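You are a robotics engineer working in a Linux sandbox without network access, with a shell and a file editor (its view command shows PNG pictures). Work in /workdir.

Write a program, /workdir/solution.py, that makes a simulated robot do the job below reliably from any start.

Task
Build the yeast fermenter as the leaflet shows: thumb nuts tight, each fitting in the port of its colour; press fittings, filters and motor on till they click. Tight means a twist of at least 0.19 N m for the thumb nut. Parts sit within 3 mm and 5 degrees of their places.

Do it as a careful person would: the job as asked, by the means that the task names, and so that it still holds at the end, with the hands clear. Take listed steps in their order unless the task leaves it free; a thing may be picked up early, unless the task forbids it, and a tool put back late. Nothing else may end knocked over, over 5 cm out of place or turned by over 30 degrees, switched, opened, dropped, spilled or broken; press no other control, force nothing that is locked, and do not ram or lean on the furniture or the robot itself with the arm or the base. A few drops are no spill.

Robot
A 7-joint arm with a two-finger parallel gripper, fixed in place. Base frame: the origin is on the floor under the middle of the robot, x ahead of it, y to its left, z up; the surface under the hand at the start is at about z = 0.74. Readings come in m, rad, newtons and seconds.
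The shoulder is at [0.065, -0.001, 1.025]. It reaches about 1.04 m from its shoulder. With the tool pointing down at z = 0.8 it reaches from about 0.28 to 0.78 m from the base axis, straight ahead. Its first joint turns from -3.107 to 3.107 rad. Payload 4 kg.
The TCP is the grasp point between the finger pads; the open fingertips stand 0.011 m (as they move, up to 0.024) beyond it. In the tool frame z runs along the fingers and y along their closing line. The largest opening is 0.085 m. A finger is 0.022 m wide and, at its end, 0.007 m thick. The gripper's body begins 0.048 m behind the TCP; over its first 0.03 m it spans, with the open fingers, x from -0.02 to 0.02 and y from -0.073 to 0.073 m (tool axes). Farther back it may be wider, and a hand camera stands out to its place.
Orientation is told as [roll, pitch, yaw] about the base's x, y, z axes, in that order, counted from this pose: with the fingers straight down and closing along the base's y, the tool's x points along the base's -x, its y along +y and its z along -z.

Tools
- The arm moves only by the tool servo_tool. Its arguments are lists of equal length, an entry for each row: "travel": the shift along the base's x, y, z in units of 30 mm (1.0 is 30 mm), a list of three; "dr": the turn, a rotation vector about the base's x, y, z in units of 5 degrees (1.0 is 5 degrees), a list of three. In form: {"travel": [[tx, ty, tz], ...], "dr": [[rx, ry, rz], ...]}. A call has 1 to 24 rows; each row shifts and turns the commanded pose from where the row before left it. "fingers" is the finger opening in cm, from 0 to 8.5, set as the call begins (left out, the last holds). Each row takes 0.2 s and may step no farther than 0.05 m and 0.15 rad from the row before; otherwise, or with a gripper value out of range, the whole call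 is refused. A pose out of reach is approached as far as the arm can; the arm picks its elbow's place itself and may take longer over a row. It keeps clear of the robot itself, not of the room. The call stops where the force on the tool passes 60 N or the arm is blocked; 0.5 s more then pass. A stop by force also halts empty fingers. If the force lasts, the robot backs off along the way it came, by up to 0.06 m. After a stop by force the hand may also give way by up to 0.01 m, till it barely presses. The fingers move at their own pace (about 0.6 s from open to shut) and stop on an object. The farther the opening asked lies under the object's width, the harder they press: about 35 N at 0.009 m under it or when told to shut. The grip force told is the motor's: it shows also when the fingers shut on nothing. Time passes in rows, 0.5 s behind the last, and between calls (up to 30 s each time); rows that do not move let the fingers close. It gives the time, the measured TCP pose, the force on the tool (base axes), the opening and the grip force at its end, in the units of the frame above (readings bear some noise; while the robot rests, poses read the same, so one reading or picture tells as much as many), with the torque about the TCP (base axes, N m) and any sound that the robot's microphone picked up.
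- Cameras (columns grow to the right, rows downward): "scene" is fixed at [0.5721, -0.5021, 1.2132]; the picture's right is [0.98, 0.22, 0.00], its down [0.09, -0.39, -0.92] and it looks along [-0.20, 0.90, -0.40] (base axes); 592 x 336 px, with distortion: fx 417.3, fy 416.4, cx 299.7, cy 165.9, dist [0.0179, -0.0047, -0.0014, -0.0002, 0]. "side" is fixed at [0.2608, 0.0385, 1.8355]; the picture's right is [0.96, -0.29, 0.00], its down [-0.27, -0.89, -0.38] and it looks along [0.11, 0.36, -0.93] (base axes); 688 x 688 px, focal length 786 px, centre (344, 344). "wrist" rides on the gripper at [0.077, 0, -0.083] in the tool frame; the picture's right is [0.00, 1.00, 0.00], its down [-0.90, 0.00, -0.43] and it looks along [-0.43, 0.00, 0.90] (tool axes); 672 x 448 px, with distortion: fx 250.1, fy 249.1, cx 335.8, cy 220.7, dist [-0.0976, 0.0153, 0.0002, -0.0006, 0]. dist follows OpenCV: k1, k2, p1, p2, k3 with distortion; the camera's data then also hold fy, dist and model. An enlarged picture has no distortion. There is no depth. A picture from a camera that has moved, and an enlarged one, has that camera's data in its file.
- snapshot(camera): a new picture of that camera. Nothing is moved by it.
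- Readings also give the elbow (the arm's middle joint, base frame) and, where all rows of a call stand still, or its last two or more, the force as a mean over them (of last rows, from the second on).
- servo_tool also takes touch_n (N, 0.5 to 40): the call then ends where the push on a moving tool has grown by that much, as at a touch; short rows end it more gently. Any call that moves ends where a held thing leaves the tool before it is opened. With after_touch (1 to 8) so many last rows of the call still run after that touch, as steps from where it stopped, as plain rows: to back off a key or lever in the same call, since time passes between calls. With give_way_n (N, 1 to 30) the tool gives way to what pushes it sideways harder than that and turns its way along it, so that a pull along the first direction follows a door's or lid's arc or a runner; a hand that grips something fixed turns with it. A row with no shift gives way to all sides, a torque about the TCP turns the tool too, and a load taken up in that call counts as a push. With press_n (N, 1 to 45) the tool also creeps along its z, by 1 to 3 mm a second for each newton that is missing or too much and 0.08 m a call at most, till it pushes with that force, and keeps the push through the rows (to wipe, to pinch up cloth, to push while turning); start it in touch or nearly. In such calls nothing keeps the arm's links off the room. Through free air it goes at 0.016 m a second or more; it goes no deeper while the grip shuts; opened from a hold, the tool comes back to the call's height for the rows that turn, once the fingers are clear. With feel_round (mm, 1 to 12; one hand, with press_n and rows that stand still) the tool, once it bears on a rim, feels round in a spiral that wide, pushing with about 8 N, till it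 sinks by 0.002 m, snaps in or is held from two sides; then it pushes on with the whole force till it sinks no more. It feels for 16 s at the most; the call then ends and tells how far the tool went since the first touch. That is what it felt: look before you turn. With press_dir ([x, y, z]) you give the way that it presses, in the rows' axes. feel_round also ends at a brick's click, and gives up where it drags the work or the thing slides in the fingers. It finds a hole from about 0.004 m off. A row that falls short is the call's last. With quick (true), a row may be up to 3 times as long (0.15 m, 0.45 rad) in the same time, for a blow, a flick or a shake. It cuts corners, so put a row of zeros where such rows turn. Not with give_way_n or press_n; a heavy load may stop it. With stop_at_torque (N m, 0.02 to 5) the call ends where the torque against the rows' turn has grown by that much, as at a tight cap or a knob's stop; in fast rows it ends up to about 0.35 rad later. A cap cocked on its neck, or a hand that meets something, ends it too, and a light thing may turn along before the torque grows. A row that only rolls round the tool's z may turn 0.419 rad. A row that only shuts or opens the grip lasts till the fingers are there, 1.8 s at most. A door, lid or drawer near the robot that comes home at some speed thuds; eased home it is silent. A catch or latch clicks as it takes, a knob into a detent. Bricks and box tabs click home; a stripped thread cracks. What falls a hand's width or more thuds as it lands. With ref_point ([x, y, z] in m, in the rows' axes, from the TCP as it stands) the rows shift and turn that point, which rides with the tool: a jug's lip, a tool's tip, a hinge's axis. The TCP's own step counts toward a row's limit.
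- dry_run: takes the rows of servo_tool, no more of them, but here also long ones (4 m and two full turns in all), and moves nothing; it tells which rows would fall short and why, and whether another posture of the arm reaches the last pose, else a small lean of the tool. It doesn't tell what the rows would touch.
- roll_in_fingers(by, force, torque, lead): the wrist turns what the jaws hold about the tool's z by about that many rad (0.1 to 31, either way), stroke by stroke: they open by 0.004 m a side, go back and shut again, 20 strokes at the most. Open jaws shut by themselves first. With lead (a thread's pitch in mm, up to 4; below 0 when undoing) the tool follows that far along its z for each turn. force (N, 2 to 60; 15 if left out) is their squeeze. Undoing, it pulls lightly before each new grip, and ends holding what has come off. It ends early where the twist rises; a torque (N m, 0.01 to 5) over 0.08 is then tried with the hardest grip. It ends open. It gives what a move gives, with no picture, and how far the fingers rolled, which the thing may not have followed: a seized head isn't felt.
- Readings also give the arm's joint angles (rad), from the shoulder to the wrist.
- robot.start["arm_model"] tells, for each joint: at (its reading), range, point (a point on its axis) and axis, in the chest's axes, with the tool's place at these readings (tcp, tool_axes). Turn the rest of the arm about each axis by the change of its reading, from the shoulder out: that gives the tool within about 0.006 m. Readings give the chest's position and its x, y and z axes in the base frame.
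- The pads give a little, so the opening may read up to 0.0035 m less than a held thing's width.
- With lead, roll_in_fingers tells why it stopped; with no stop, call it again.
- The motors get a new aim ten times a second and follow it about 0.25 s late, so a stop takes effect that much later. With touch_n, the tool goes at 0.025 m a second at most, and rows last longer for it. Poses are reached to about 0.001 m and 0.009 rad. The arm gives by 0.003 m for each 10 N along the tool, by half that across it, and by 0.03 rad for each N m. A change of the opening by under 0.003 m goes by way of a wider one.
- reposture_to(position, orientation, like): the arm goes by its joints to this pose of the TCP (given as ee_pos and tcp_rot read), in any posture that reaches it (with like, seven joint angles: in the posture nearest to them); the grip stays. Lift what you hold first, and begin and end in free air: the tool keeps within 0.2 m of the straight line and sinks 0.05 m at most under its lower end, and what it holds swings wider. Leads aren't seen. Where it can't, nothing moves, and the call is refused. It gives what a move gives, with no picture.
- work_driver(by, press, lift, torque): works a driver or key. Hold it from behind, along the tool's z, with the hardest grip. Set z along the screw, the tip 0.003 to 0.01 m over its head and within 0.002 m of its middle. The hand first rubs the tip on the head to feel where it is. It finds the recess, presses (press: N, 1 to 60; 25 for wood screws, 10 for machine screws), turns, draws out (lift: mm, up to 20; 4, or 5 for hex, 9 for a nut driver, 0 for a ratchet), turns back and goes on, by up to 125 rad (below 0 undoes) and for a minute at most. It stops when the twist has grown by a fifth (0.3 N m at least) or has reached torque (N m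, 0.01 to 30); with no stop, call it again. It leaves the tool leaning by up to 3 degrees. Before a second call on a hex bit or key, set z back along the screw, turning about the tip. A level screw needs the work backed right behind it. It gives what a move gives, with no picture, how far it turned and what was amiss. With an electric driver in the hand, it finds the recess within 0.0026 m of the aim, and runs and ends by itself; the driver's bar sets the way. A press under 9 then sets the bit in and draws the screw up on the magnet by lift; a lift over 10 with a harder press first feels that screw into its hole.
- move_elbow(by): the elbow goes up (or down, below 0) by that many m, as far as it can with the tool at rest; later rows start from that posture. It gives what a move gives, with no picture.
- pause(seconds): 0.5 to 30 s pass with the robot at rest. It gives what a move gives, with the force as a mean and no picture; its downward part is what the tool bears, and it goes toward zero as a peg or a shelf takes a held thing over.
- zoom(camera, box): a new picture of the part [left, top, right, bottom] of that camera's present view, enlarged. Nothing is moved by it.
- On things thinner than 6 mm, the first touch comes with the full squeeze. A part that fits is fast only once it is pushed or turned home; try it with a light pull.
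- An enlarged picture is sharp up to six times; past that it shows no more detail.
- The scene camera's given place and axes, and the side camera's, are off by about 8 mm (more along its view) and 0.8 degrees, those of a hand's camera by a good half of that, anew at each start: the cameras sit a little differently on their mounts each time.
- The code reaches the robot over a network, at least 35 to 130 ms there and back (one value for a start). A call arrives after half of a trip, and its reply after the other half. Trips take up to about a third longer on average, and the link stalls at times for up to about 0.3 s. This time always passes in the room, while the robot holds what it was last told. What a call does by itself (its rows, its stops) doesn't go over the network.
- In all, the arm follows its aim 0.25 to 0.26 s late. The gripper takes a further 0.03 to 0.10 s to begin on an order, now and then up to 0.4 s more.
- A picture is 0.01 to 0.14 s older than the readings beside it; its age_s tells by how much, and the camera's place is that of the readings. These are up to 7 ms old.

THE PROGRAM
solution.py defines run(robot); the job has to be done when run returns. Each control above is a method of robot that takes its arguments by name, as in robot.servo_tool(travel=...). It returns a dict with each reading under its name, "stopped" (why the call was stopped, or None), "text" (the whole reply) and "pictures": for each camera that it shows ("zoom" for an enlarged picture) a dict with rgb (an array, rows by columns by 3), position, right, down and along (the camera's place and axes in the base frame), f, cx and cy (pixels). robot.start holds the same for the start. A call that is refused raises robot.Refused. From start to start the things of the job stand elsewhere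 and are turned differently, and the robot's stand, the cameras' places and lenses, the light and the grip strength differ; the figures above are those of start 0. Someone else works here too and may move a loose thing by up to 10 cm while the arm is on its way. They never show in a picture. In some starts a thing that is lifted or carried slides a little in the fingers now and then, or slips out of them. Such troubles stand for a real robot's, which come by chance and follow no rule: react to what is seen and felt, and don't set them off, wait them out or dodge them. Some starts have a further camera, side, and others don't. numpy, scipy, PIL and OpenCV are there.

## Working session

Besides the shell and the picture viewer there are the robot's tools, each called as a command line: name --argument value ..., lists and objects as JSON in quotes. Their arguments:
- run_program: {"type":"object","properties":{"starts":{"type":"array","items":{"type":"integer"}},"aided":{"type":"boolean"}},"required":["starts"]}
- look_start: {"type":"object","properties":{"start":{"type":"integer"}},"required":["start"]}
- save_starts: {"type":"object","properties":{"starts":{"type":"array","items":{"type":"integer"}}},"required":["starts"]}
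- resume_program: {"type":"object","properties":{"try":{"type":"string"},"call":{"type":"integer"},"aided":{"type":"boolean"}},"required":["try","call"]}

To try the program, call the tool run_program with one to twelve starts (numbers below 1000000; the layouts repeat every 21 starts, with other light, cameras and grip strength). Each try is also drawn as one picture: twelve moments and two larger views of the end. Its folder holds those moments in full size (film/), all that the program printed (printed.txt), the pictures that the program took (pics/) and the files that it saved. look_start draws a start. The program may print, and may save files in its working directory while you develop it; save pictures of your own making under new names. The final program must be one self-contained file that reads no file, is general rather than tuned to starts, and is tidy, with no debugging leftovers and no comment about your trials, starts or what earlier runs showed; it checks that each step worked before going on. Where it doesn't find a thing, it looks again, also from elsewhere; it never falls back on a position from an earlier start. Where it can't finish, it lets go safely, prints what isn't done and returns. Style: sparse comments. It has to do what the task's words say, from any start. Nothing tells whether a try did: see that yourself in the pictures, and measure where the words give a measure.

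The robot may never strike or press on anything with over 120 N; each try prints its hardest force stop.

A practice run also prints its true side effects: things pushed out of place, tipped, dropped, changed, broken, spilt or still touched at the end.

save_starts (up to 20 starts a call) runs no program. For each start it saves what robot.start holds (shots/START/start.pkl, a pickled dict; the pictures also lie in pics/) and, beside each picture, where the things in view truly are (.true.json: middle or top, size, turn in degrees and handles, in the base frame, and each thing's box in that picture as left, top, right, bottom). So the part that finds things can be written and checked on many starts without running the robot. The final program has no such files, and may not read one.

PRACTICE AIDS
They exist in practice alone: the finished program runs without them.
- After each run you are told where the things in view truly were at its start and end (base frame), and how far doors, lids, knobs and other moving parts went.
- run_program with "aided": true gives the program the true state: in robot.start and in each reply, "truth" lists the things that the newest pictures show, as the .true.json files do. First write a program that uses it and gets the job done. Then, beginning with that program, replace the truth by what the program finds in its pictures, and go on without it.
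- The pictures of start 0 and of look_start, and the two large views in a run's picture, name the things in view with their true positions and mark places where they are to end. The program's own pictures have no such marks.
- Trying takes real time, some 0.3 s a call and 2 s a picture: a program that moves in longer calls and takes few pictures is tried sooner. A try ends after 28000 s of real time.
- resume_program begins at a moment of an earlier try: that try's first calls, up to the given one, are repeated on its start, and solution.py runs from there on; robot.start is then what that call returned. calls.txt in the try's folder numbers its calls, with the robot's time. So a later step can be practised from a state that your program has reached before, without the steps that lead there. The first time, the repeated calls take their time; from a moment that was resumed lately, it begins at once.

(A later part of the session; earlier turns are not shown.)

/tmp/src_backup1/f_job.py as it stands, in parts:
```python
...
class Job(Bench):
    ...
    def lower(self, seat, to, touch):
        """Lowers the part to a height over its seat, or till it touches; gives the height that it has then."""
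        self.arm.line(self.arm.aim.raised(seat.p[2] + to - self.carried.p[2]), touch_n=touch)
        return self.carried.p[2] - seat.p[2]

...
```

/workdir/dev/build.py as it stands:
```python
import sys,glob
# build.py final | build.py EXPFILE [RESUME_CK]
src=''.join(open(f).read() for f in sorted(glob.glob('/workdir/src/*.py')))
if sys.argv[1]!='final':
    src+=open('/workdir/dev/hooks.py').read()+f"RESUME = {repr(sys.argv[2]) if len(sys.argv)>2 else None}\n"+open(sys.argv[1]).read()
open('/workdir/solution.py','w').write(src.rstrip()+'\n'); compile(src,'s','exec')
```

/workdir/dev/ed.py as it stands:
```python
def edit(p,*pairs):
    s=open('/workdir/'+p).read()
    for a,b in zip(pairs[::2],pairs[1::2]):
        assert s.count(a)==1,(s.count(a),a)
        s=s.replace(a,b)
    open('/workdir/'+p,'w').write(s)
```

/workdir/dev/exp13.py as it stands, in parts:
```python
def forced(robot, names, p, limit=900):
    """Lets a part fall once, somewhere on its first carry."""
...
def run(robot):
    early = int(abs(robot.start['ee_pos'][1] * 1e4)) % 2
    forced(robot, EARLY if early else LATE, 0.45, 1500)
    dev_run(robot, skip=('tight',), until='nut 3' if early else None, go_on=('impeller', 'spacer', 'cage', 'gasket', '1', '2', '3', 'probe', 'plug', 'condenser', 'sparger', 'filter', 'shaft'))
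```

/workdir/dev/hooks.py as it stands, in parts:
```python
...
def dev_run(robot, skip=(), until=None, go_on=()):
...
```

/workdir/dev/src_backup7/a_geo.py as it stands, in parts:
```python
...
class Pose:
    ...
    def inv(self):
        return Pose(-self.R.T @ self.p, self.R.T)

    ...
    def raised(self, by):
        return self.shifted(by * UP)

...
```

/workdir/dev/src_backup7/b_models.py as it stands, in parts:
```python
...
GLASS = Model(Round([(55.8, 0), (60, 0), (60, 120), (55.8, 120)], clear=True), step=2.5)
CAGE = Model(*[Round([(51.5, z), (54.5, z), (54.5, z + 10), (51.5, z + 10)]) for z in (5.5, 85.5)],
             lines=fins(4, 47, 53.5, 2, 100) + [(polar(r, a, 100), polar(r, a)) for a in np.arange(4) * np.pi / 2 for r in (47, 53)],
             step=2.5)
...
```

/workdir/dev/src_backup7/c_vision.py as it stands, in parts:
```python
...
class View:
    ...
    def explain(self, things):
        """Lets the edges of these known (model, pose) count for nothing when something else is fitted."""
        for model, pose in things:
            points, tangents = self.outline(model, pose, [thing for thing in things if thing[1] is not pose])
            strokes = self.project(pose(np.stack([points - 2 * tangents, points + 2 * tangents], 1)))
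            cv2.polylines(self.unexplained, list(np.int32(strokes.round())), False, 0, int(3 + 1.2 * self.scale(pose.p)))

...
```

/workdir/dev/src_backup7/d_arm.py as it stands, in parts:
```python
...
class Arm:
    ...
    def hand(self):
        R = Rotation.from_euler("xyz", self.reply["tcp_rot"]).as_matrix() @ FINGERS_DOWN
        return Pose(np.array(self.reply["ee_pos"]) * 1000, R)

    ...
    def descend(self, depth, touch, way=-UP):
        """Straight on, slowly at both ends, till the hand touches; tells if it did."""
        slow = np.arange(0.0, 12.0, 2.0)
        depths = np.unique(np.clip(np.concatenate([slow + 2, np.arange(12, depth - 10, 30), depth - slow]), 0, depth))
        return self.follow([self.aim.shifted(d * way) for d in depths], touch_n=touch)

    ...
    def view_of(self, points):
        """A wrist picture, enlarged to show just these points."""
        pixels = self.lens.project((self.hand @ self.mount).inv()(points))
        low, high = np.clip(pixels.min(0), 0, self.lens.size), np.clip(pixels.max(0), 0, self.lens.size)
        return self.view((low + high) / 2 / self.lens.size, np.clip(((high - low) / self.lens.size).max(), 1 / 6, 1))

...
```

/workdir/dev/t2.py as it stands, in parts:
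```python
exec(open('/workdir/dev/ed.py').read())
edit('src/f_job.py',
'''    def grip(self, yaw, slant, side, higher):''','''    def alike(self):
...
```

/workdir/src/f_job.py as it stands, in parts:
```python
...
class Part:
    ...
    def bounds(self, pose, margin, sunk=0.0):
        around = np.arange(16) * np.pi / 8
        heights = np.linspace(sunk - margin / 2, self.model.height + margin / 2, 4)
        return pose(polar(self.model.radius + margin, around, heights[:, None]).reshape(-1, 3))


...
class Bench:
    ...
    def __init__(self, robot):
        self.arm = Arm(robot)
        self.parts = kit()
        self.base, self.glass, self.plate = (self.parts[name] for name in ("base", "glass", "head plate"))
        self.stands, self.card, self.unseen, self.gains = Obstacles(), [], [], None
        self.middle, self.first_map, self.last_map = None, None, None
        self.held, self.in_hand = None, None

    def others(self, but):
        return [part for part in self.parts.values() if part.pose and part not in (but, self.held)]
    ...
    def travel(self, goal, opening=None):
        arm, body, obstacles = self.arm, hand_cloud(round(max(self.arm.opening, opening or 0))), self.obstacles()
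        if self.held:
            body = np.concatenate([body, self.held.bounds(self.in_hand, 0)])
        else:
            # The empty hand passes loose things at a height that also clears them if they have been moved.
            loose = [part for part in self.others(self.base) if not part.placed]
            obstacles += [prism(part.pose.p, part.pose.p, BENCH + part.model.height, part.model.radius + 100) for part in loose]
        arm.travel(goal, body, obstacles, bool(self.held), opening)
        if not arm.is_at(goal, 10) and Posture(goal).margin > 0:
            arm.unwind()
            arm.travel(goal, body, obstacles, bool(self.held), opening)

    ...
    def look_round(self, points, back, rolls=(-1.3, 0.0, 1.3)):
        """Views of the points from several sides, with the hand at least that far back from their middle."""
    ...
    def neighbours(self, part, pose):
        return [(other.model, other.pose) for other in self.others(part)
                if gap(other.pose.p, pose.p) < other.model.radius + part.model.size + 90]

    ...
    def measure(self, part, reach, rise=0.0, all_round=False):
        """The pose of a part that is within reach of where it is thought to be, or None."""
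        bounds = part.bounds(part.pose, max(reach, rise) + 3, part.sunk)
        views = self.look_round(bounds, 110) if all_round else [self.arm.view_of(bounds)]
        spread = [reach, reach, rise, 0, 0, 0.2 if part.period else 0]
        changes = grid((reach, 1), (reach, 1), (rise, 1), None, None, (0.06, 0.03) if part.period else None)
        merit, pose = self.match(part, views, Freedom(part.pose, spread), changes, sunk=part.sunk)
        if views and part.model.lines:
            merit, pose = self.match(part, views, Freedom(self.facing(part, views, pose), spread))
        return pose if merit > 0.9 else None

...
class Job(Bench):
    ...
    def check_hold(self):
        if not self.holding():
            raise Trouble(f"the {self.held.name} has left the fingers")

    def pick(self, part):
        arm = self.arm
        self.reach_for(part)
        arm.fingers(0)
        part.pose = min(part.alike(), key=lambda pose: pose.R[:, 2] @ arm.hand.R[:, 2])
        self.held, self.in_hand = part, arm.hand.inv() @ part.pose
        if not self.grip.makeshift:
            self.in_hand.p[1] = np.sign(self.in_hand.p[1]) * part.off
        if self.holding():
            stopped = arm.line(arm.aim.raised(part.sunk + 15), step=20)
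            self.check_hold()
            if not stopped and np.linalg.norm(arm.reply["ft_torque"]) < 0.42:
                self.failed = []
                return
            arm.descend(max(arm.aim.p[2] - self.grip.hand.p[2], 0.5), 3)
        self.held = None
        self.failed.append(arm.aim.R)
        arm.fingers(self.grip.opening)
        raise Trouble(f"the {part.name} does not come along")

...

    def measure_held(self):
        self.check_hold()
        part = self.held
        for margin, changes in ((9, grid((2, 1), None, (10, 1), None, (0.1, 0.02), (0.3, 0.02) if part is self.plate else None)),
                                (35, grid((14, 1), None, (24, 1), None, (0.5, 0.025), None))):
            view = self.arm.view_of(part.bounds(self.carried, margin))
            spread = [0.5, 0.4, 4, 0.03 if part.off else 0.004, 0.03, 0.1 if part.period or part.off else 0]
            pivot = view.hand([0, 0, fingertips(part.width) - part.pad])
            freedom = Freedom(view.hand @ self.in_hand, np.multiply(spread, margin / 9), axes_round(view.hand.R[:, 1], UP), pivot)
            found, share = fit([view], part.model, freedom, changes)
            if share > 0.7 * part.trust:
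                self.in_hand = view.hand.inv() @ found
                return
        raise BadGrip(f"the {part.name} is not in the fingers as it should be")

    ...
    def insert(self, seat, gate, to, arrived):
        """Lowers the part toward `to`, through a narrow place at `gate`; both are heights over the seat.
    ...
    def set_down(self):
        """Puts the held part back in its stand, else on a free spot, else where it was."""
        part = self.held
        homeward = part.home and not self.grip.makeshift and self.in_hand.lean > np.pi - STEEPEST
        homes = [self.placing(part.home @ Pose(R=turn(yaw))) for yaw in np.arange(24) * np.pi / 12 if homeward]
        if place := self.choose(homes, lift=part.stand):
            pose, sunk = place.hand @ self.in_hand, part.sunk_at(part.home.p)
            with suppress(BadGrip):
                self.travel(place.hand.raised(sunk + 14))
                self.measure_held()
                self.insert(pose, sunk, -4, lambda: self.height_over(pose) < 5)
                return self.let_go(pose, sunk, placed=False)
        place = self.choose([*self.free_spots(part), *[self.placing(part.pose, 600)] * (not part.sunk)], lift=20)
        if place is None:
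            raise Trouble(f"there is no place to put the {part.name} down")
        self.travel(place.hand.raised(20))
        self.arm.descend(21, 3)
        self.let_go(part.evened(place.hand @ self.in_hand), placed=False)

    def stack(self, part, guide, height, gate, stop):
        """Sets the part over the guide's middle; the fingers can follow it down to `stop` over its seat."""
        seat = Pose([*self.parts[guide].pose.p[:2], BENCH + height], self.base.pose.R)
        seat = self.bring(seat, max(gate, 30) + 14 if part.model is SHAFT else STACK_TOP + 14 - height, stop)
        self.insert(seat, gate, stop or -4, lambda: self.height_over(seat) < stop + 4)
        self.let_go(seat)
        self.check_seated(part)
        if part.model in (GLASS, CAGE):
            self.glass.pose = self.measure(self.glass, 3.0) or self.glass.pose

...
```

View /workdir/dev/o.png

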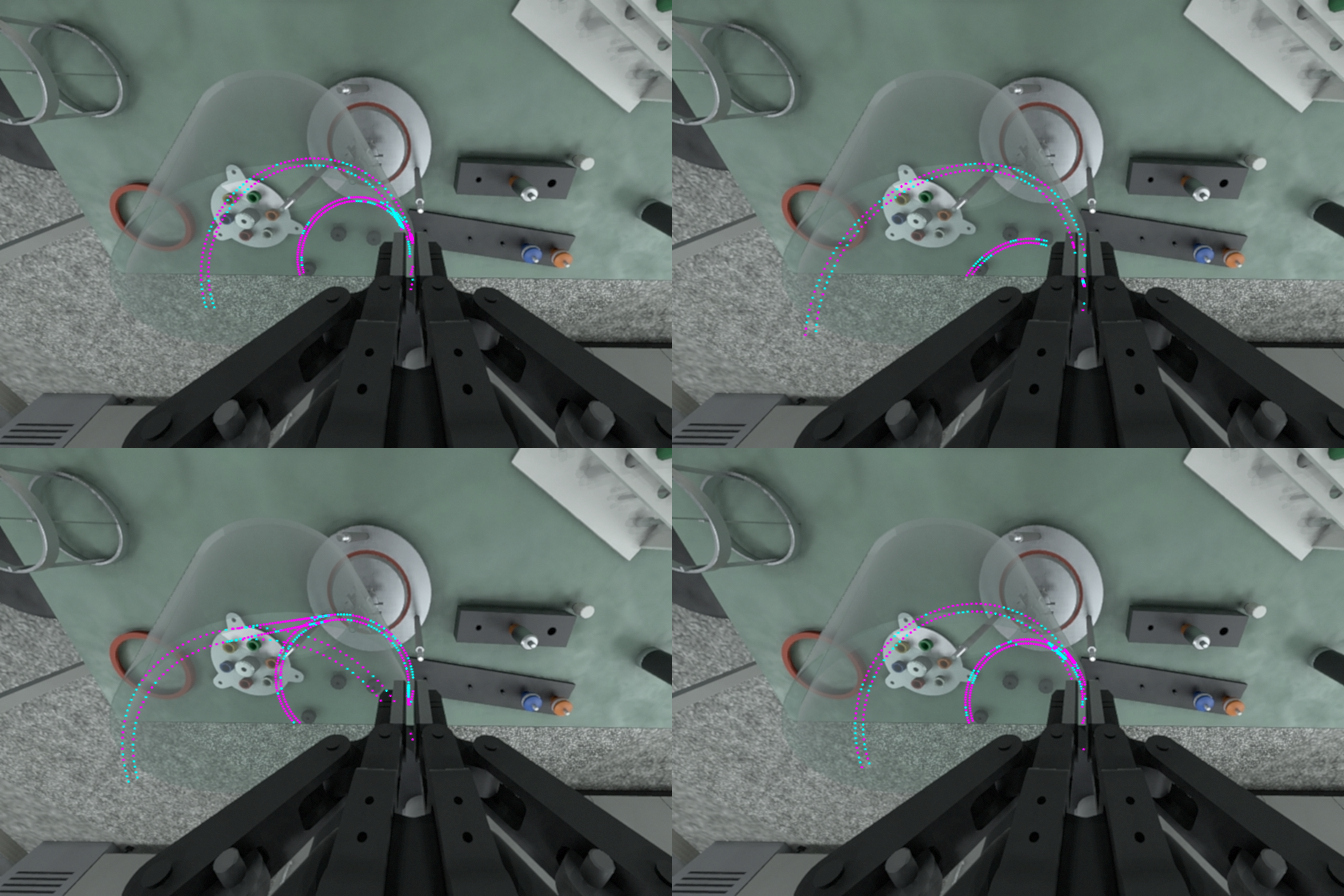

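```bash
cd /workdir && cp -r src dev/src_backup8 && cat dev/exp8.py dev/exp13.py && cat > /tmp/e.py <<'EOF'
import sys; sys.path.insert(0,'/workdir/dev')
from ed import edit
edit('src/f_job.py',
"""        self.held, self.in_hand = None, None

    def others""","""        self.held, self.in_hand, self.sag = None, None, 0.0

    def others""",
"""            body = np.concatenate([body, self.held.bounds(self.in_hand, 0)])
""","""            body = np.concatenate([body, self.held.bounds(self.in_hand, 2 * self.sag)])
""",
"""        views = self.look_round(bounds, 110) if all_round else [self.arm.view_of(bounds)]
""","""        views = self.look_round(bounds, 110) if all_round else [self.arm.view_of(bounds)]
        for view in views if part is self.glass else ():
            view.explain(self.neighbours(part, part.pose))
""",
"""        self.held, self.in_hand = part, arm.hand.inv() @ part.pose
""","""        self.held, self.in_hand, self.sag = part, arm.hand.inv() @ part.pose, 12.0 * (part.model in (GLASS, CAGE))
""",
"""    def measure_held(self):
        self.check_hold()
""","""    def measure_held(self):
        \"\"\"Finds how the part sits in the fingers; where it does not, `sag` allows for its hanging lower.\"\"\"
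        self.check_hold()
""",
"""            if share > 0.7 * part.trust:
                self.in_hand = view.hand.inv() @ found
                return
        raise BadGrip""","""            if share > 0.47 or (share > 0.33 and first and abs(found.p - first.p).max() < 2):
                self.in_hand = view.hand.inv() @ found
                return
            first = found
        self.sag = 30.0
        raise BadGrip""",
"""        part = self.held
        for margin, changes in""","""        part, first = self.held, None
        for margin, changes in""",
"""                self.travel(place.hand.raised(sunk + 14))
""","""                self.travel(place.hand.raised(sunk + 14 + self.sag))
""",
"""        self.travel(place.hand.raised(20))
        self.arm.descend(21, 3)
""","""        self.travel(place.hand.raised(20 + self.sag))
        self.arm.descend(21 + self.sag, 3)
""",
"""STACK_TOP + 14 - height, stop)""","""STACK_TOP + 14 + self.sag - height, stop)""")
EOF
python3 /tmp/e.py && grep -n "first_map\|def rest" src/f_job.py | head; python3 - <<'EOF'
import json,glob
import pickle
print(open('/workdir/runs/025_start132/printed.txt').read()[-500:])
EOF
sed -n 115,123p runs/025_start132/calls.txt | cut -c1-150
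```

```text
def run(robot):
    dev_run(robot)
def forced(robot, names, p, limit=900):
    """Lets a part fall once, somewhere on its first carry."""
    rng = np.random.default_rng(int(abs(robot.start['ee_pos'][0] * 1e5)) + SEED)
    todo = {n for n in names if rng.random() < p}
    log('WILL DROP', todo)
    armed, began = [None], [0]
    follow, bring, install, insp = Arm.follow, Job.bring, Job.install, Bench.inspect
    def new_bring(self, *a):
        if self.held.name in todo: todo.discard(self.held.name); armed[0] = self
        return bring(self, *a)
    def new_follow(self, poses, opening=None, **k):
        job = armed[0]
        if job is None or len(poses) < 6: return follow(self, poses, opening, **k)
        armed[0] = None
        n = int(rng.integers(1, len(poses) - 3))
        if r := follow(self, poses[:n]): return r
        log('DROP', job.held.name, f'{n}/{len(poses)}', job.carried.p - BENCH * UP, f'to base {gap(job.carried.p, job.base.pose.p):.0f}')
        follow(self, [self.aim] * 3, job.held.opening + 6)
        follow(self, [self.aim.raised(20), self.aim.raised(40)] + [self.aim.raised(40)] * 2)
        follow(self, [self.aim], 0)
        return 'the held thing left the tool (forced)'
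    def new_install(self, *a):
        began[0] = time.time()
        return install(self, *a)
    def new_inspect(self, *a, **k):
        if time.time() - began[0] > limit: raise Trouble('dev time limit')
        return insp(self, *a, **k)
    search = Bench.search
    def new_search(self, *a):
        if time.time() - began[0] > limit: raise Trouble('dev time limit')
        return search(self, *a)
    Arm.follow, Job.bring, Job.install, Bench.inspect, Bench.search = new_follow, new_bring, new_install, new_inspect, new_search
    return rng
SEED = 1
EARLY = ['shaft', 'lower impeller', 'spacer', 'upper impeller', 'cage', 'gasket', 'head plate', 'nut 1', 'nut 2', 'nut 3']
LATE = ['yellow probe', 'green probe', 'red probe', 'plug', 'condenser', 'sparger', 'orange filter', 'blue filter', 'motor']
def run(robot):
    early = int(abs(robot.start['ee_pos'][1] * 1e4)) % 2
    forced(robot, EARLY if early else LATE, 0.45, 1500)
    dev_run(robot, skip=('tight',), until='nut 3' if early else None, go_on=('impeller', 'spacer', 'cage', 'gasket', '1', '2', '3', 'probe', 'plug', 'condenser', 'sparger', 'filter', 'shaft'))
38:    def rest(self, pose, sunk=0.0, placed=False):
194:        self.middle, self.first_map, self.last_map = None, None, None
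377:        self.first_map = self.first_map or self.last_map
388:        self.chart(self.first_map.views)
447:        earlier = best_views(self.first_map.views, bounds, 2) if pose.lean > 0.2 else []
505:        for point in sorted(chart.newcomers(self.first_map, part.model), key=lambda point: gap(point, last))[:count]:
GAVE UP at gasket 6413s cpu 3484 ['#118 the arm stopped on its way: stopped in row 7: the held thing left the ', '#146 the cage is not in its place', '#158 the cage is not in its place', '#221 the cage is not in its place']

115 231.2 s servo_tool
116 231.3 s zoom
117 231.6 s zoom
118 234.4 s servo_tool
119 236.0 s servo_tool
120 237.2 s servo_tool
121 237.3 s zoom
122 241.8 s servo_tool
123 241.9 s zoom
```

```bash
cd /workdir && python3 - <<'EOF'
s=open('dev/exp13.py').read()
s=s[:s.index('EARLY =')]+'''def run(robot):
    forced(robot, ['glass'], 1.0, 700)
    dev_run(robot, skip=('lower', 'spacer', 'upper'), until='glass')
'''
open('dev/exp14.py','w').write(s)
EOF
python3 dev/build.py dev/exp14.py
```

```text
(no output)
```

run_program --starts '[1,2,3,4,6,8,9,132]' --aided true

```text
start 1: the program ran to its end; ended at 230 s after 123 calls; force stops 0; side effects: none; picture: runs/026_start1/film.png
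truly, at the start (base frame, m): stirrer shaft middle [0.462, -0.113, 0.811], turned -69.0 degrees; impeller middle [0.358, -0.106, 0.755], turned -88.0 degrees; impeller middle [0.36, -0.186, 0.755], turned -88.0 degrees; spacer sleeve middle [0.362, -0.246, 0.762], turned -88.0 degrees; glass cylinder middle [0.585, 0.28, 0.8], turned -90.0 degrees; baffle cage middle [0.608, 0.469, 0.79], turned -13.0 degrees; rim gasket middle [0.353, 0.457, 0.746], turned 58.0 degrees; head plate middle [0.373, 0.261, 0.754], turned -86.0 degrees; thumb nut middle [0.306, 0.022, 0.748], turned 24.0 degrees; thumb nut middle [0.348, -0.028, 0.748], turned 156.0 degrees; thumb nut middle [0.361, 0.112, 0.748], turned -157.0 degrees; acidity probe middle [0.658, -0.188, 0.829], turned -112.0 degrees; oxygen probe middle [0.639, -0.234, 0.829], turned -112.0 degrees; temperature probe middle [0.621, -0.28, 0.829], turned -112.0 degrees; sparger tube middle [0.602, -0.327, 0.829], turned -112.0 degrees; condenser middle [0.481, -0.165, 0.792], turned -69.0 degrees
truly, at the end (base frame, m): stirrer shaft middle [0.5, 0.06, 0.837], turned -40.0 degrees; impeller middle [0.358, -0.106, 0.755], turned -88.0 degrees; impeller middle [0.36, -0.186, 0.755], turned -88.0 degrees; spacer sleeve middle [0.362, -0.246, 0.762], turned -88.0 degrees; glass cylinder middle [0.5, 0.061, 0.822], turned -114.0 degrees; baffle cage middle [0.608, 0.469, 0.79], turned -13.0 degrees; rim gasket middle [0.353, 0.457, 0.746], turned 58.0 degrees; head plate middle [0.373, 0.261, 0.754], turned -86.0 degrees; thumb nut middle [0.306, 0.022, 0.748], turned 24.0 degrees; thumb nut middle [0.348, -0.028, 0.748], turned 156.0 degrees; thumb nut middle [0.361, 0.112, 0.748], turned -157.0 degrees; acidity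 probe middle [0.658, -0.188, 0.829], turned -112.0 degrees; oxygen probe middle [0.639, -0.234, 0.829], turned -112.0 degrees; temperature probe middle [0.621, -0.28, 0.829], turned -112.0 degrees; sparger tube middle [0.602, -0.327, 0.829], turned -112.0 degrees; condenser middle [0.481, -0.165, 0.792], turned -69.0 degrees
END 422s cpu 56 ['#71 the arm stopped on its way: None']

start 2: the program ran to its end; ended at 238 s after 123 calls; force stops 0; side effects: none; picture: runs/026_start2/film.png
truly, at the start (base frame, m): stirrer shaft middle [0.542, 0.279, 0.811], turned -37.0 degrees; impeller middle [0.466, 0.202, 0.755], turned -45.0 degrees; impeller middle [0.523, 0.146, 0.755], turned -45.0 degrees; spacer sleeve middle [0.565, 0.103, 0.762], turned -45.0 degrees; glass cylinder middle [0.345, 0.643, 0.8], turned 135.0 degrees; baffle cage middle [0.223, 0.733, 0.79], turned -56.0 degrees; rim gasket middle [0.069, 0.622, 0.746], turned -46.0 degrees; head plate middle [0.223, 0.485, 0.754], turned -39.0 degrees; thumb nut middle [0.378, 0.154, 0.748], turned 79.0 degrees; thumb nut middle [0.373, 0.543, 0.748], turned 50.0 degrees; thumb nut middle [0.381, 0.236, 0.748], turned -78.0 degrees; acidity probe middle [0.624, 0.366, 0.829], turned -44.0 degrees; oxygen probe middle [0.66, 0.331, 0.829], turned -44.0 degrees; temperature probe middle [0.696, 0.296, 0.829], turned -44.0 degrees; sparger tube middle [0.731, 0.261, 0.829], turned -44.0 degrees; condenser middle [0.586, 0.246, 0.792], turned -37.0 degrees
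truly, at the end (base frame, m): stirrer shaft middle [0.452, 0.396, 0.837], turned -22.0 degrees; impeller middle [0.466, 0.202, 0.755], turned -45.0 degrees; impeller middle [0.523, 0.146, 0.755], turned -45.0 degrees; spacer sleeve middle [0.565, 0.103, 0.762], turned -45.0 degrees; glass cylinder middle [0.453, 0.397, 0.822], turned 133.0 degrees; baffle cage middle [0.223, 0.733, 0.79], turned -56.0 degrees; rim gasket middle [0.069, 0.622, 0.746], turned -46.0 degrees; head plate middle [0.223, 0.485, 0.754], turned -39.0 degrees; thumb nut middle [0.378, 0.154, 0.748], turned 79.0 degrees; thumb nut middle [0.373, 0.543, 0.748], turned 50.0 degrees; thumb nut middle [0.381, 0.236, 0.748], turned -78.0 degrees; acidity probe middle [0.624, 0.366, 0.829], turned -44.0 degrees; oxygen probe middle [0.66, 0.331, 0.829], turned -44.0 degrees; temperature probe middle [0.696, 0.296, 0.829], turned -44.0 degrees; sparger tube middle [0.731, 0.261, 0.829], turned -44.0 degrees; condenser middle [0.586, 0.246, 0.792], turned -37.0 degrees
END 418s cpu 56 ['#70 the arm stopped on its way: None']

start 3: the program ran to its end; ended at 229 s after 124 calls; force stops 0; side effects: none; picture: runs/026_start3/film.png
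truly, at the start (base frame, m): stirrer shaft middle [0.461, 0.245, 0.811], turned -46.0 degrees; impeller middle [0.35, 0.211, 0.755], turned -56.0 degrees; impeller middle [0.395, 0.145, 0.755], turned -56.0 degrees; spacer sleeve middle [0.429, 0.096, 0.762], turned -56.0 degrees; glass cylinder middle [0.239, 0.625, 0.8], turned -123.0 degrees; baffle cage middle [0.07, 0.691, 0.79], turned -122.0 degrees; rim gasket middle [-0.093, 0.596, 0.746], turned 88.0 degrees; head plate middle [0.122, 0.504, 0.754], turned -45.0 degrees; thumb nut middle [0.293, 0.285, 0.748], turned 146.0 degrees; thumb nut middle [0.189, 0.375, 0.748], turned -175.0 degrees; thumb nut middle [0.111, 0.355, 0.748], turned -134.0 degrees; acidity probe middle [0.562, 0.348, 0.829], turned -45.0 degrees; oxygen probe middle [0.598, 0.312, 0.829], turned -45.0 degrees; temperature probe middle [0.633, 0.277, 0.829], turned -45.0 degrees; sparger tube middle [0.669, 0.242, 0.829], turned -45.0 degrees; condenser middle [0.499, 0.206, 0.792], turned -46.0 degrees
truly, at the end (base frame, m): stirrer shaft middle [0.346, 0.431, 0.837], turned -18.0 degrees; impeller middle [0.35, 0.211, 0.755], turned -56.0 degrees; impeller middle [0.395, 0.145, 0.755], turned -56.0 degrees; spacer sleeve middle [0.429, 0.096, 0.762], turned -56.0 degrees; glass cylinder middle [0.346, 0.432, 0.822], turned -163.0 degrees; baffle cage middle [0.07, 0.691, 0.79], turned -122.0 degrees; rim gasket middle [-0.093, 0.596, 0.746], turned 88.0 degrees; head plate middle [0.122, 0.504, 0.754], turned -45.0 degrees; thumb nut middle [0.293, 0.285, 0.748], turned 146.0 degrees; thumb nut middle [0.189, 0.375, 0.748], turned -175.0 degrees; thumb nut middle [0.111, 0.355, 0.748], turned -134.0 degrees; acidity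 probe middle [0.562, 0.348, 0.829], turned -45.0 degrees; oxygen probe middle [0.598, 0.312, 0.829], turned -45.0 degrees; temperature probe middle [0.633, 0.277, 0.829], turned -45.0 degrees; sparger tube middle [0.669, 0.242, 0.829], turned -45.0 degrees; condenser middle [0.499, 0.206, 0.792], turned -46.0 degrees
END 421s cpu 58 ['#71 the arm stopped on its way: None']

start 4: the program ran to its end; ended at 478 s after 207 calls; force stops 0; side effects: none; picture: runs/026_start4/film.png
truly, at the start (base frame, m): stirrer shaft middle [0.548, 0.219, 0.811], turned -45.0 degrees; impeller middle [0.46, 0.085, 0.755], turned -43.0 degrees; impeller middle [0.518, 0.031, 0.755], turned -43.0 degrees; spacer sleeve middle [0.562, -0.01, 0.762], turned -43.0 degrees; glass cylinder middle [0.332, 0.566, 0.8], turned -21.0 degrees; baffle cage middle [0.197, 0.666, 0.79], turned -123.0 degrees; rim gasket middle [0.059, 0.502, 0.746], turned 140.0 degrees; head plate middle [0.222, 0.381, 0.754], turned -46.0 degrees; thumb nut middle [0.358, 0.224, 0.748], turned 51.0 degrees; thumb nut middle [0.416, 0.164, 0.748], turned 44.0 degrees; thumb nut middle [0.363, 0.143, 0.748], turned -121.0 degrees; acidity probe middle [0.685, 0.21, 0.829], turned -47.0 degrees; oxygen probe middle [0.719, 0.174, 0.829], turned -47.0 degrees; temperature probe middle [0.753, 0.137, 0.829], turned -47.0 degrees; sparger tube middle [0.788, 0.101, 0.829], turned -47.0 degrees; condenser middle [0.587, 0.18, 0.792], turned -45.0 degrees
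truly, at the end (base frame, m): stirrer shaft middle [0.453, 0.325, 0.837], turned -30.0 degrees; impeller middle [0.46, 0.085, 0.755], turned -43.0 degrees; impeller middle [0.518, 0.031, 0.755], turned -43.0 degrees; spacer sleeve middle [0.562, -0.01, 0.762], turned -43.0 degrees; glass cylinder middle [0.398, 0.423, 0.814], turned -25.0 degrees; baffle cage middle [0.197, 0.666, 0.79], turned -123.0 degrees; rim gasket middle [0.059, 0.502, 0.746], turned 140.0 degrees; head plate middle [0.222, 0.381, 0.754], turned -46.0 degrees; thumb nut middle [0.358, 0.224, 0.748], turned 51.0 degrees; thumb nut middle [0.416, 0.164, 0.748], turned 44.0 degrees; thumb nut middle [0.363, 0.143, 0.748], turned -121.0 degrees; acidity probe middle [0.685, 0.21, 0.829], turned -47.0 degrees; oxygen probe middle [0.719, 0.174, 0.829], turned -47.0 degrees; temperature probe middle [0.753, 0.137, 0.829], turned -47.0 degrees; sparger tube middle [0.788, 0.101, 0.829], turned -47.0 degrees; condenser middle [0.587, 0.18, 0.792], turned -45.0 degrees
GAVE UP at glass 1111s cpu 458 ['#72 the arm stopped on its way: None', '#189 dev time limit', '#191 dev time limit', '#193 dev time limit']

start 6: the program ran to its end; ended at 517 s after 224 calls; force stops 0; side effects: none; picture: runs/026_start6/film.png
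truly, at the start (base frame, m): stirrer shaft middle [0.43, 0.286, 0.811], turned -47.0 degrees; impeller middle [0.305, 0.266, 0.755], turned -54.0 degrees; impeller middle [0.351, 0.201, 0.755], turned -54.0 degrees; spacer sleeve middle [0.386, 0.152, 0.762], turned -54.0 degrees; glass cylinder middle [0.222, 0.641, 0.8], turned 55.0 degrees; baffle cage middle [0.14, 0.766, 0.79], turned 43.0 degrees; rim gasket middle [-0.016, 0.609, 0.746], turned 135.0 degrees; head plate middle [0.119, 0.503, 0.754], turned -39.0 degrees; thumb nut middle [0.092, 0.359, 0.748], turned -86.0 degrees; thumb nut middle [0.231, 0.318, 0.748], turned 151.0 degrees; thumb nut middle [0.193, 0.368, 0.748], turned 83.0 degrees; acidity probe middle [0.632, 0.392, 0.829], turned -76.0 degrees; oxygen probe middle [0.644, 0.343, 0.829], turned -76.0 degrees; temperature probe middle [0.656, 0.295, 0.829], turned -76.0 degrees; sparger tube middle [0.669, 0.246, 0.829], turned -76.0 degrees; condenser middle [0.467, 0.245, 0.792], turned -47.0 degrees
truly, at the end (base frame, m): stirrer shaft middle [0.347, 0.431, 0.837], turned -32.0 degrees; impeller middle [0.305, 0.266, 0.755], turned -54.0 degrees; impeller middle [0.351, 0.201, 0.755], turned -54.0 degrees; spacer sleeve middle [0.386, 0.152, 0.762], turned -54.0 degrees; glass cylinder middle [0.396, 0.608, 0.799], turned -136.0 degrees; baffle cage middle [0.14, 0.766, 0.79], turned 43.0 degrees; rim gasket middle [-0.016, 0.609, 0.746], turned 135.0 degrees; head plate middle [0.119, 0.503, 0.754], turned -39.0 degrees; thumb nut middle [0.092, 0.359, 0.748], turned -86.0 degrees; thumb nut middle [0.231, 0.318, 0.748], turned 151.0 degrees; thumb nut middle [0.193, 0.368, 0.748], turned 83.0 degrees; acidity probe middle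 [0.632, 0.392, 0.829], turned -76.0 degrees; oxygen probe middle [0.644, 0.343, 0.829], turned -76.0 degrees; temperature probe middle [0.656, 0.295, 0.829], turned -76.0 degrees; sparger tube middle [0.669, 0.246, 0.829], turned -76.0 degrees; condenser middle [0.467, 0.245, 0.792], turned -47.0 degrees
GAVE UP at glass 1103s cpu 467 ['#1 reposture_to was refused: it found no way there; nothing moved', '#71 the arm stopped on its way: None', '#206 dev time limit', '#208 dev time limit']

start 8: the program ran to its end; ended at 475 s after 175 calls; force stops 0; side effects: none; picture: runs/026_start8/film.png
truly, at the start (base frame, m): stirrer shaft middle [0.491, -0.141, 0.811], turned -79.0 degrees; impeller middle [0.394, -0.11, 0.755], turned -90.0 degrees; impeller middle [0.394, -0.19, 0.755], turned -90.0 degrees; spacer sleeve middle [0.393, -0.25, 0.762], turned -90.0 degrees; glass cylinder middle [0.605, 0.254, 0.8], turned -97.0 degrees; baffle cage middle [0.546, 0.442, 0.79], turned 16.0 degrees; rim gasket middle [0.342, 0.49, 0.746], turned -83.0 degrees; head plate middle [0.378, 0.298, 0.754], turned -85.0 degrees; thumb nut middle [0.323, -0.002, 0.748], turned 92.0 degrees; thumb nut middle [0.327, 0.055, 0.748], turned 8.0 degrees; thumb nut middle [0.633, -0.003, 0.748], turned -120.0 degrees; acidity probe middle [0.674, -0.092, 0.829], turned -103.0 degrees; oxygen probe middle [0.662, -0.14, 0.829], turned -103.0 degrees; temperature probe middle [0.651, -0.189, 0.829], turned -103.0 degrees; sparger tube middle [0.639, -0.238, 0.829], turned -103.0 degrees; condenser middle [0.502, -0.195, 0.792], turned -79.0 degrees
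truly, at the end (base frame, m): stirrer shaft middle [0.5, 0.06, 0.837], turned -48.0 degrees; impeller middle [0.394, -0.11, 0.755], turned -90.0 degrees; impeller middle [0.394, -0.19, 0.755], turned -90.0 degrees; spacer sleeve middle [0.393, -0.25, 0.762], turned -90.0 degrees; glass cylinder middle [0.628, 0.215, 0.8], turned -44.0 degrees; baffle cage middle [0.546, 0.447, 0.79], turned 13.0 degrees; rim gasket middle [0.342, 0.49, 0.746], turned -83.0 degrees; head plate middle [0.378, 0.298, 0.754], turned -85.0 degrees; thumb nut middle [0.323, -0.002, 0.748], turned 92.0 degrees; thumb nut middle [0.327, 0.055, 0.748], turned 8.0 degrees; thumb nut middle [0.633, -0.003, 0.748], turned -120.0 degrees; acidity probe middle [0.674, -0.092, 0.829], turned -103.0 degrees; oxygen probe middle [0.662, -0.14, 0.829], turned -103.0 degrees; temperature probe middle [0.651, -0.189, 0.829], turned -103.0 degrees; sparger tube middle [0.639, -0.238, 0.829], turned -103.0 degrees; condenser middle [0.502, -0.195, 0.792], turned -79.0 degrees
GAVE UP at glass 1141s cpu 522 ['#69 the arm stopped on its way: None', '#157 dev time limit', '#159 dev time limit', '#161 dev time limit']

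start 9: the program ran to its end; ended at 236 s after 129 calls; force stops 0; side effects: none; picture: runs/026_start9/film.png
truly, at the start (base frame, m): stirrer shaft middle [0.457, -0.134, 0.811], turned -97.0 degrees; impeller middle [0.365, -0.115, 0.755], turned -90.0 degrees; impeller middle [0.365, -0.195, 0.755], turned -90.0 degrees; spacer sleeve middle [0.365, -0.255, 0.762], turned -90.0 degrees; glass cylinder middle [0.603, 0.269, 0.8], turned 55.0 degrees; baffle cage middle [0.511, 0.471, 0.79], turned 64.0 degrees; rim gasket middle [0.345, 0.438, 0.746], turned -91.0 degrees; head plate middle [0.403, 0.255, 0.754], turned -92.0 degrees; thumb nut middle [0.274, 0.19, 0.748], turned -44.0 degrees; thumb nut middle [0.365, 0.05, 0.748], turned -53.0 degrees; thumb nut middle [0.373, -0.013, 0.748], turned -105.0 degrees; acidity probe middle [0.581, -0.096, 0.829], turned -62.0 degrees; oxygen probe middle [0.605, -0.14, 0.829], turned -62.0 degrees; temperature probe middle [0.629, -0.184, 0.829], turned -62.0 degrees; sparger tube middle [0.653, -0.228, 0.829], turned -62.0 degrees; condenser middle [0.45, -0.188, 0.792], turned -97.0 degrees
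truly, at the end (base frame, m): stirrer shaft middle [0.5, 0.06, 0.837], turned -82.0 degrees; impeller middle [0.365, -0.115, 0.755], turned -90.0 degrees; impeller middle [0.365, -0.195, 0.755], turned -90.0 degrees; spacer sleeve middle [0.365, -0.255, 0.762], turned -90.0 degrees; glass cylinder middle [0.499, 0.06, 0.822], turned 24.0 degrees; baffle cage middle [0.511, 0.471, 0.79], turned 64.0 degrees; rim gasket middle [0.345, 0.438, 0.746], turned -91.0 degrees; head plate middle [0.403, 0.255, 0.754], turned -92.0 degrees; thumb nut middle [0.274, 0.19, 0.748], turned -44.0 degrees; thumb nut middle [0.365, 0.05, 0.748], turned -53.0 degrees; thumb nut middle [0.373, -0.013, 0.748], turned -105.0 degrees; acidity probe middle [0.581, -0.096, 0.829], turned -62.0 degrees; oxygen probe middle [0.605, -0.14, 0.829], turned -62.0 degrees; temperature probe middle [0.629, -0.184, 0.829], turned -62.0 degrees; sparger tube middle [0.653, -0.228, 0.829], turned -62.0 degrees; condenser middle [0.45, -0.188, 0.792], turned -97.0 degrees
END 430s cpu 58 ['#79 the arm stopped on its way: None']

start 132: the program ran to its end; ended at 232 s after 124 calls; force stops 0; side effects: none; picture: runs/026_start132/film.png
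truly, at the start (base frame, m): stirrer shaft middle [0.43, 0.286, 0.811], turned -47.0 degrees; impeller middle [0.305, 0.266, 0.755], turned -54.0 degrees; impeller middle [0.351, 0.201, 0.755], turned -54.0 degrees; spacer sleeve middle [0.386, 0.152, 0.762], turned -54.0 degrees; glass cylinder middle [0.222, 0.641, 0.8], turned 55.0 degrees; baffle cage middle [0.14, 0.766, 0.79], turned 43.0 degrees; rim gasket middle [-0.016, 0.609, 0.746], turned 135.0 degrees; head plate middle [0.119, 0.503, 0.754], turned -39.0 degrees; thumb nut middle [0.092, 0.359, 0.748], turned -86.0 degrees; thumb nut middle [0.231, 0.318, 0.748], turned 151.0 degrees; thumb nut middle [0.193, 0.368, 0.748], turned 83.0 degrees; acidity probe middle [0.632, 0.392, 0.829], turned -76.0 degrees; oxygen probe middle [0.644, 0.343, 0.829], turned -76.0 degrees; temperature probe middle [0.656, 0.295, 0.829], turned -76.0 degrees; sparger tube middle [0.669, 0.246, 0.829], turned -76.0 degrees; condenser middle [0.467, 0.245, 0.792], turned -47.0 degrees
truly, at the end (base frame, m): stirrer shaft middle [0.346, 0.431, 0.837], turned -38.0 degrees; impeller middle [0.305, 0.266, 0.755], turned -54.0 degrees; impeller middle [0.351, 0.201, 0.755], turned -54.0 degrees; spacer sleeve middle [0.386, 0.152, 0.762], turned -54.0 degrees; glass cylinder middle [0.347, 0.431, 0.822], turned 24.0 degrees; baffle cage middle [0.14, 0.766, 0.79], turned 43.0 degrees; rim gasket middle [-0.016, 0.609, 0.746], turned 135.0 degrees; head plate middle [0.119, 0.503, 0.754], turned -39.0 degrees; thumb nut middle [0.092, 0.359, 0.748], turned -86.0 degrees; thumb nut middle [0.231, 0.318, 0.748], turned 151.0 degrees; thumb nut middle [0.193, 0.368, 0.748], turned 83.0 degrees; acidity probe middle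 [0.632, 0.392, 0.829], turned -76.0 degrees; oxygen probe middle [0.644, 0.343, 0.829], turned -76.0 degrees; temperature probe middle [0.656, 0.295, 0.829], turned -76.0 degrees; sparger tube middle [0.669, 0.246, 0.829], turned -76.0 degrees; condenser middle [0.467, 0.245, 0.792], turned -47.0 degrees
END 440s cpu 59 ['#72 the arm stopped on its way: None']
```

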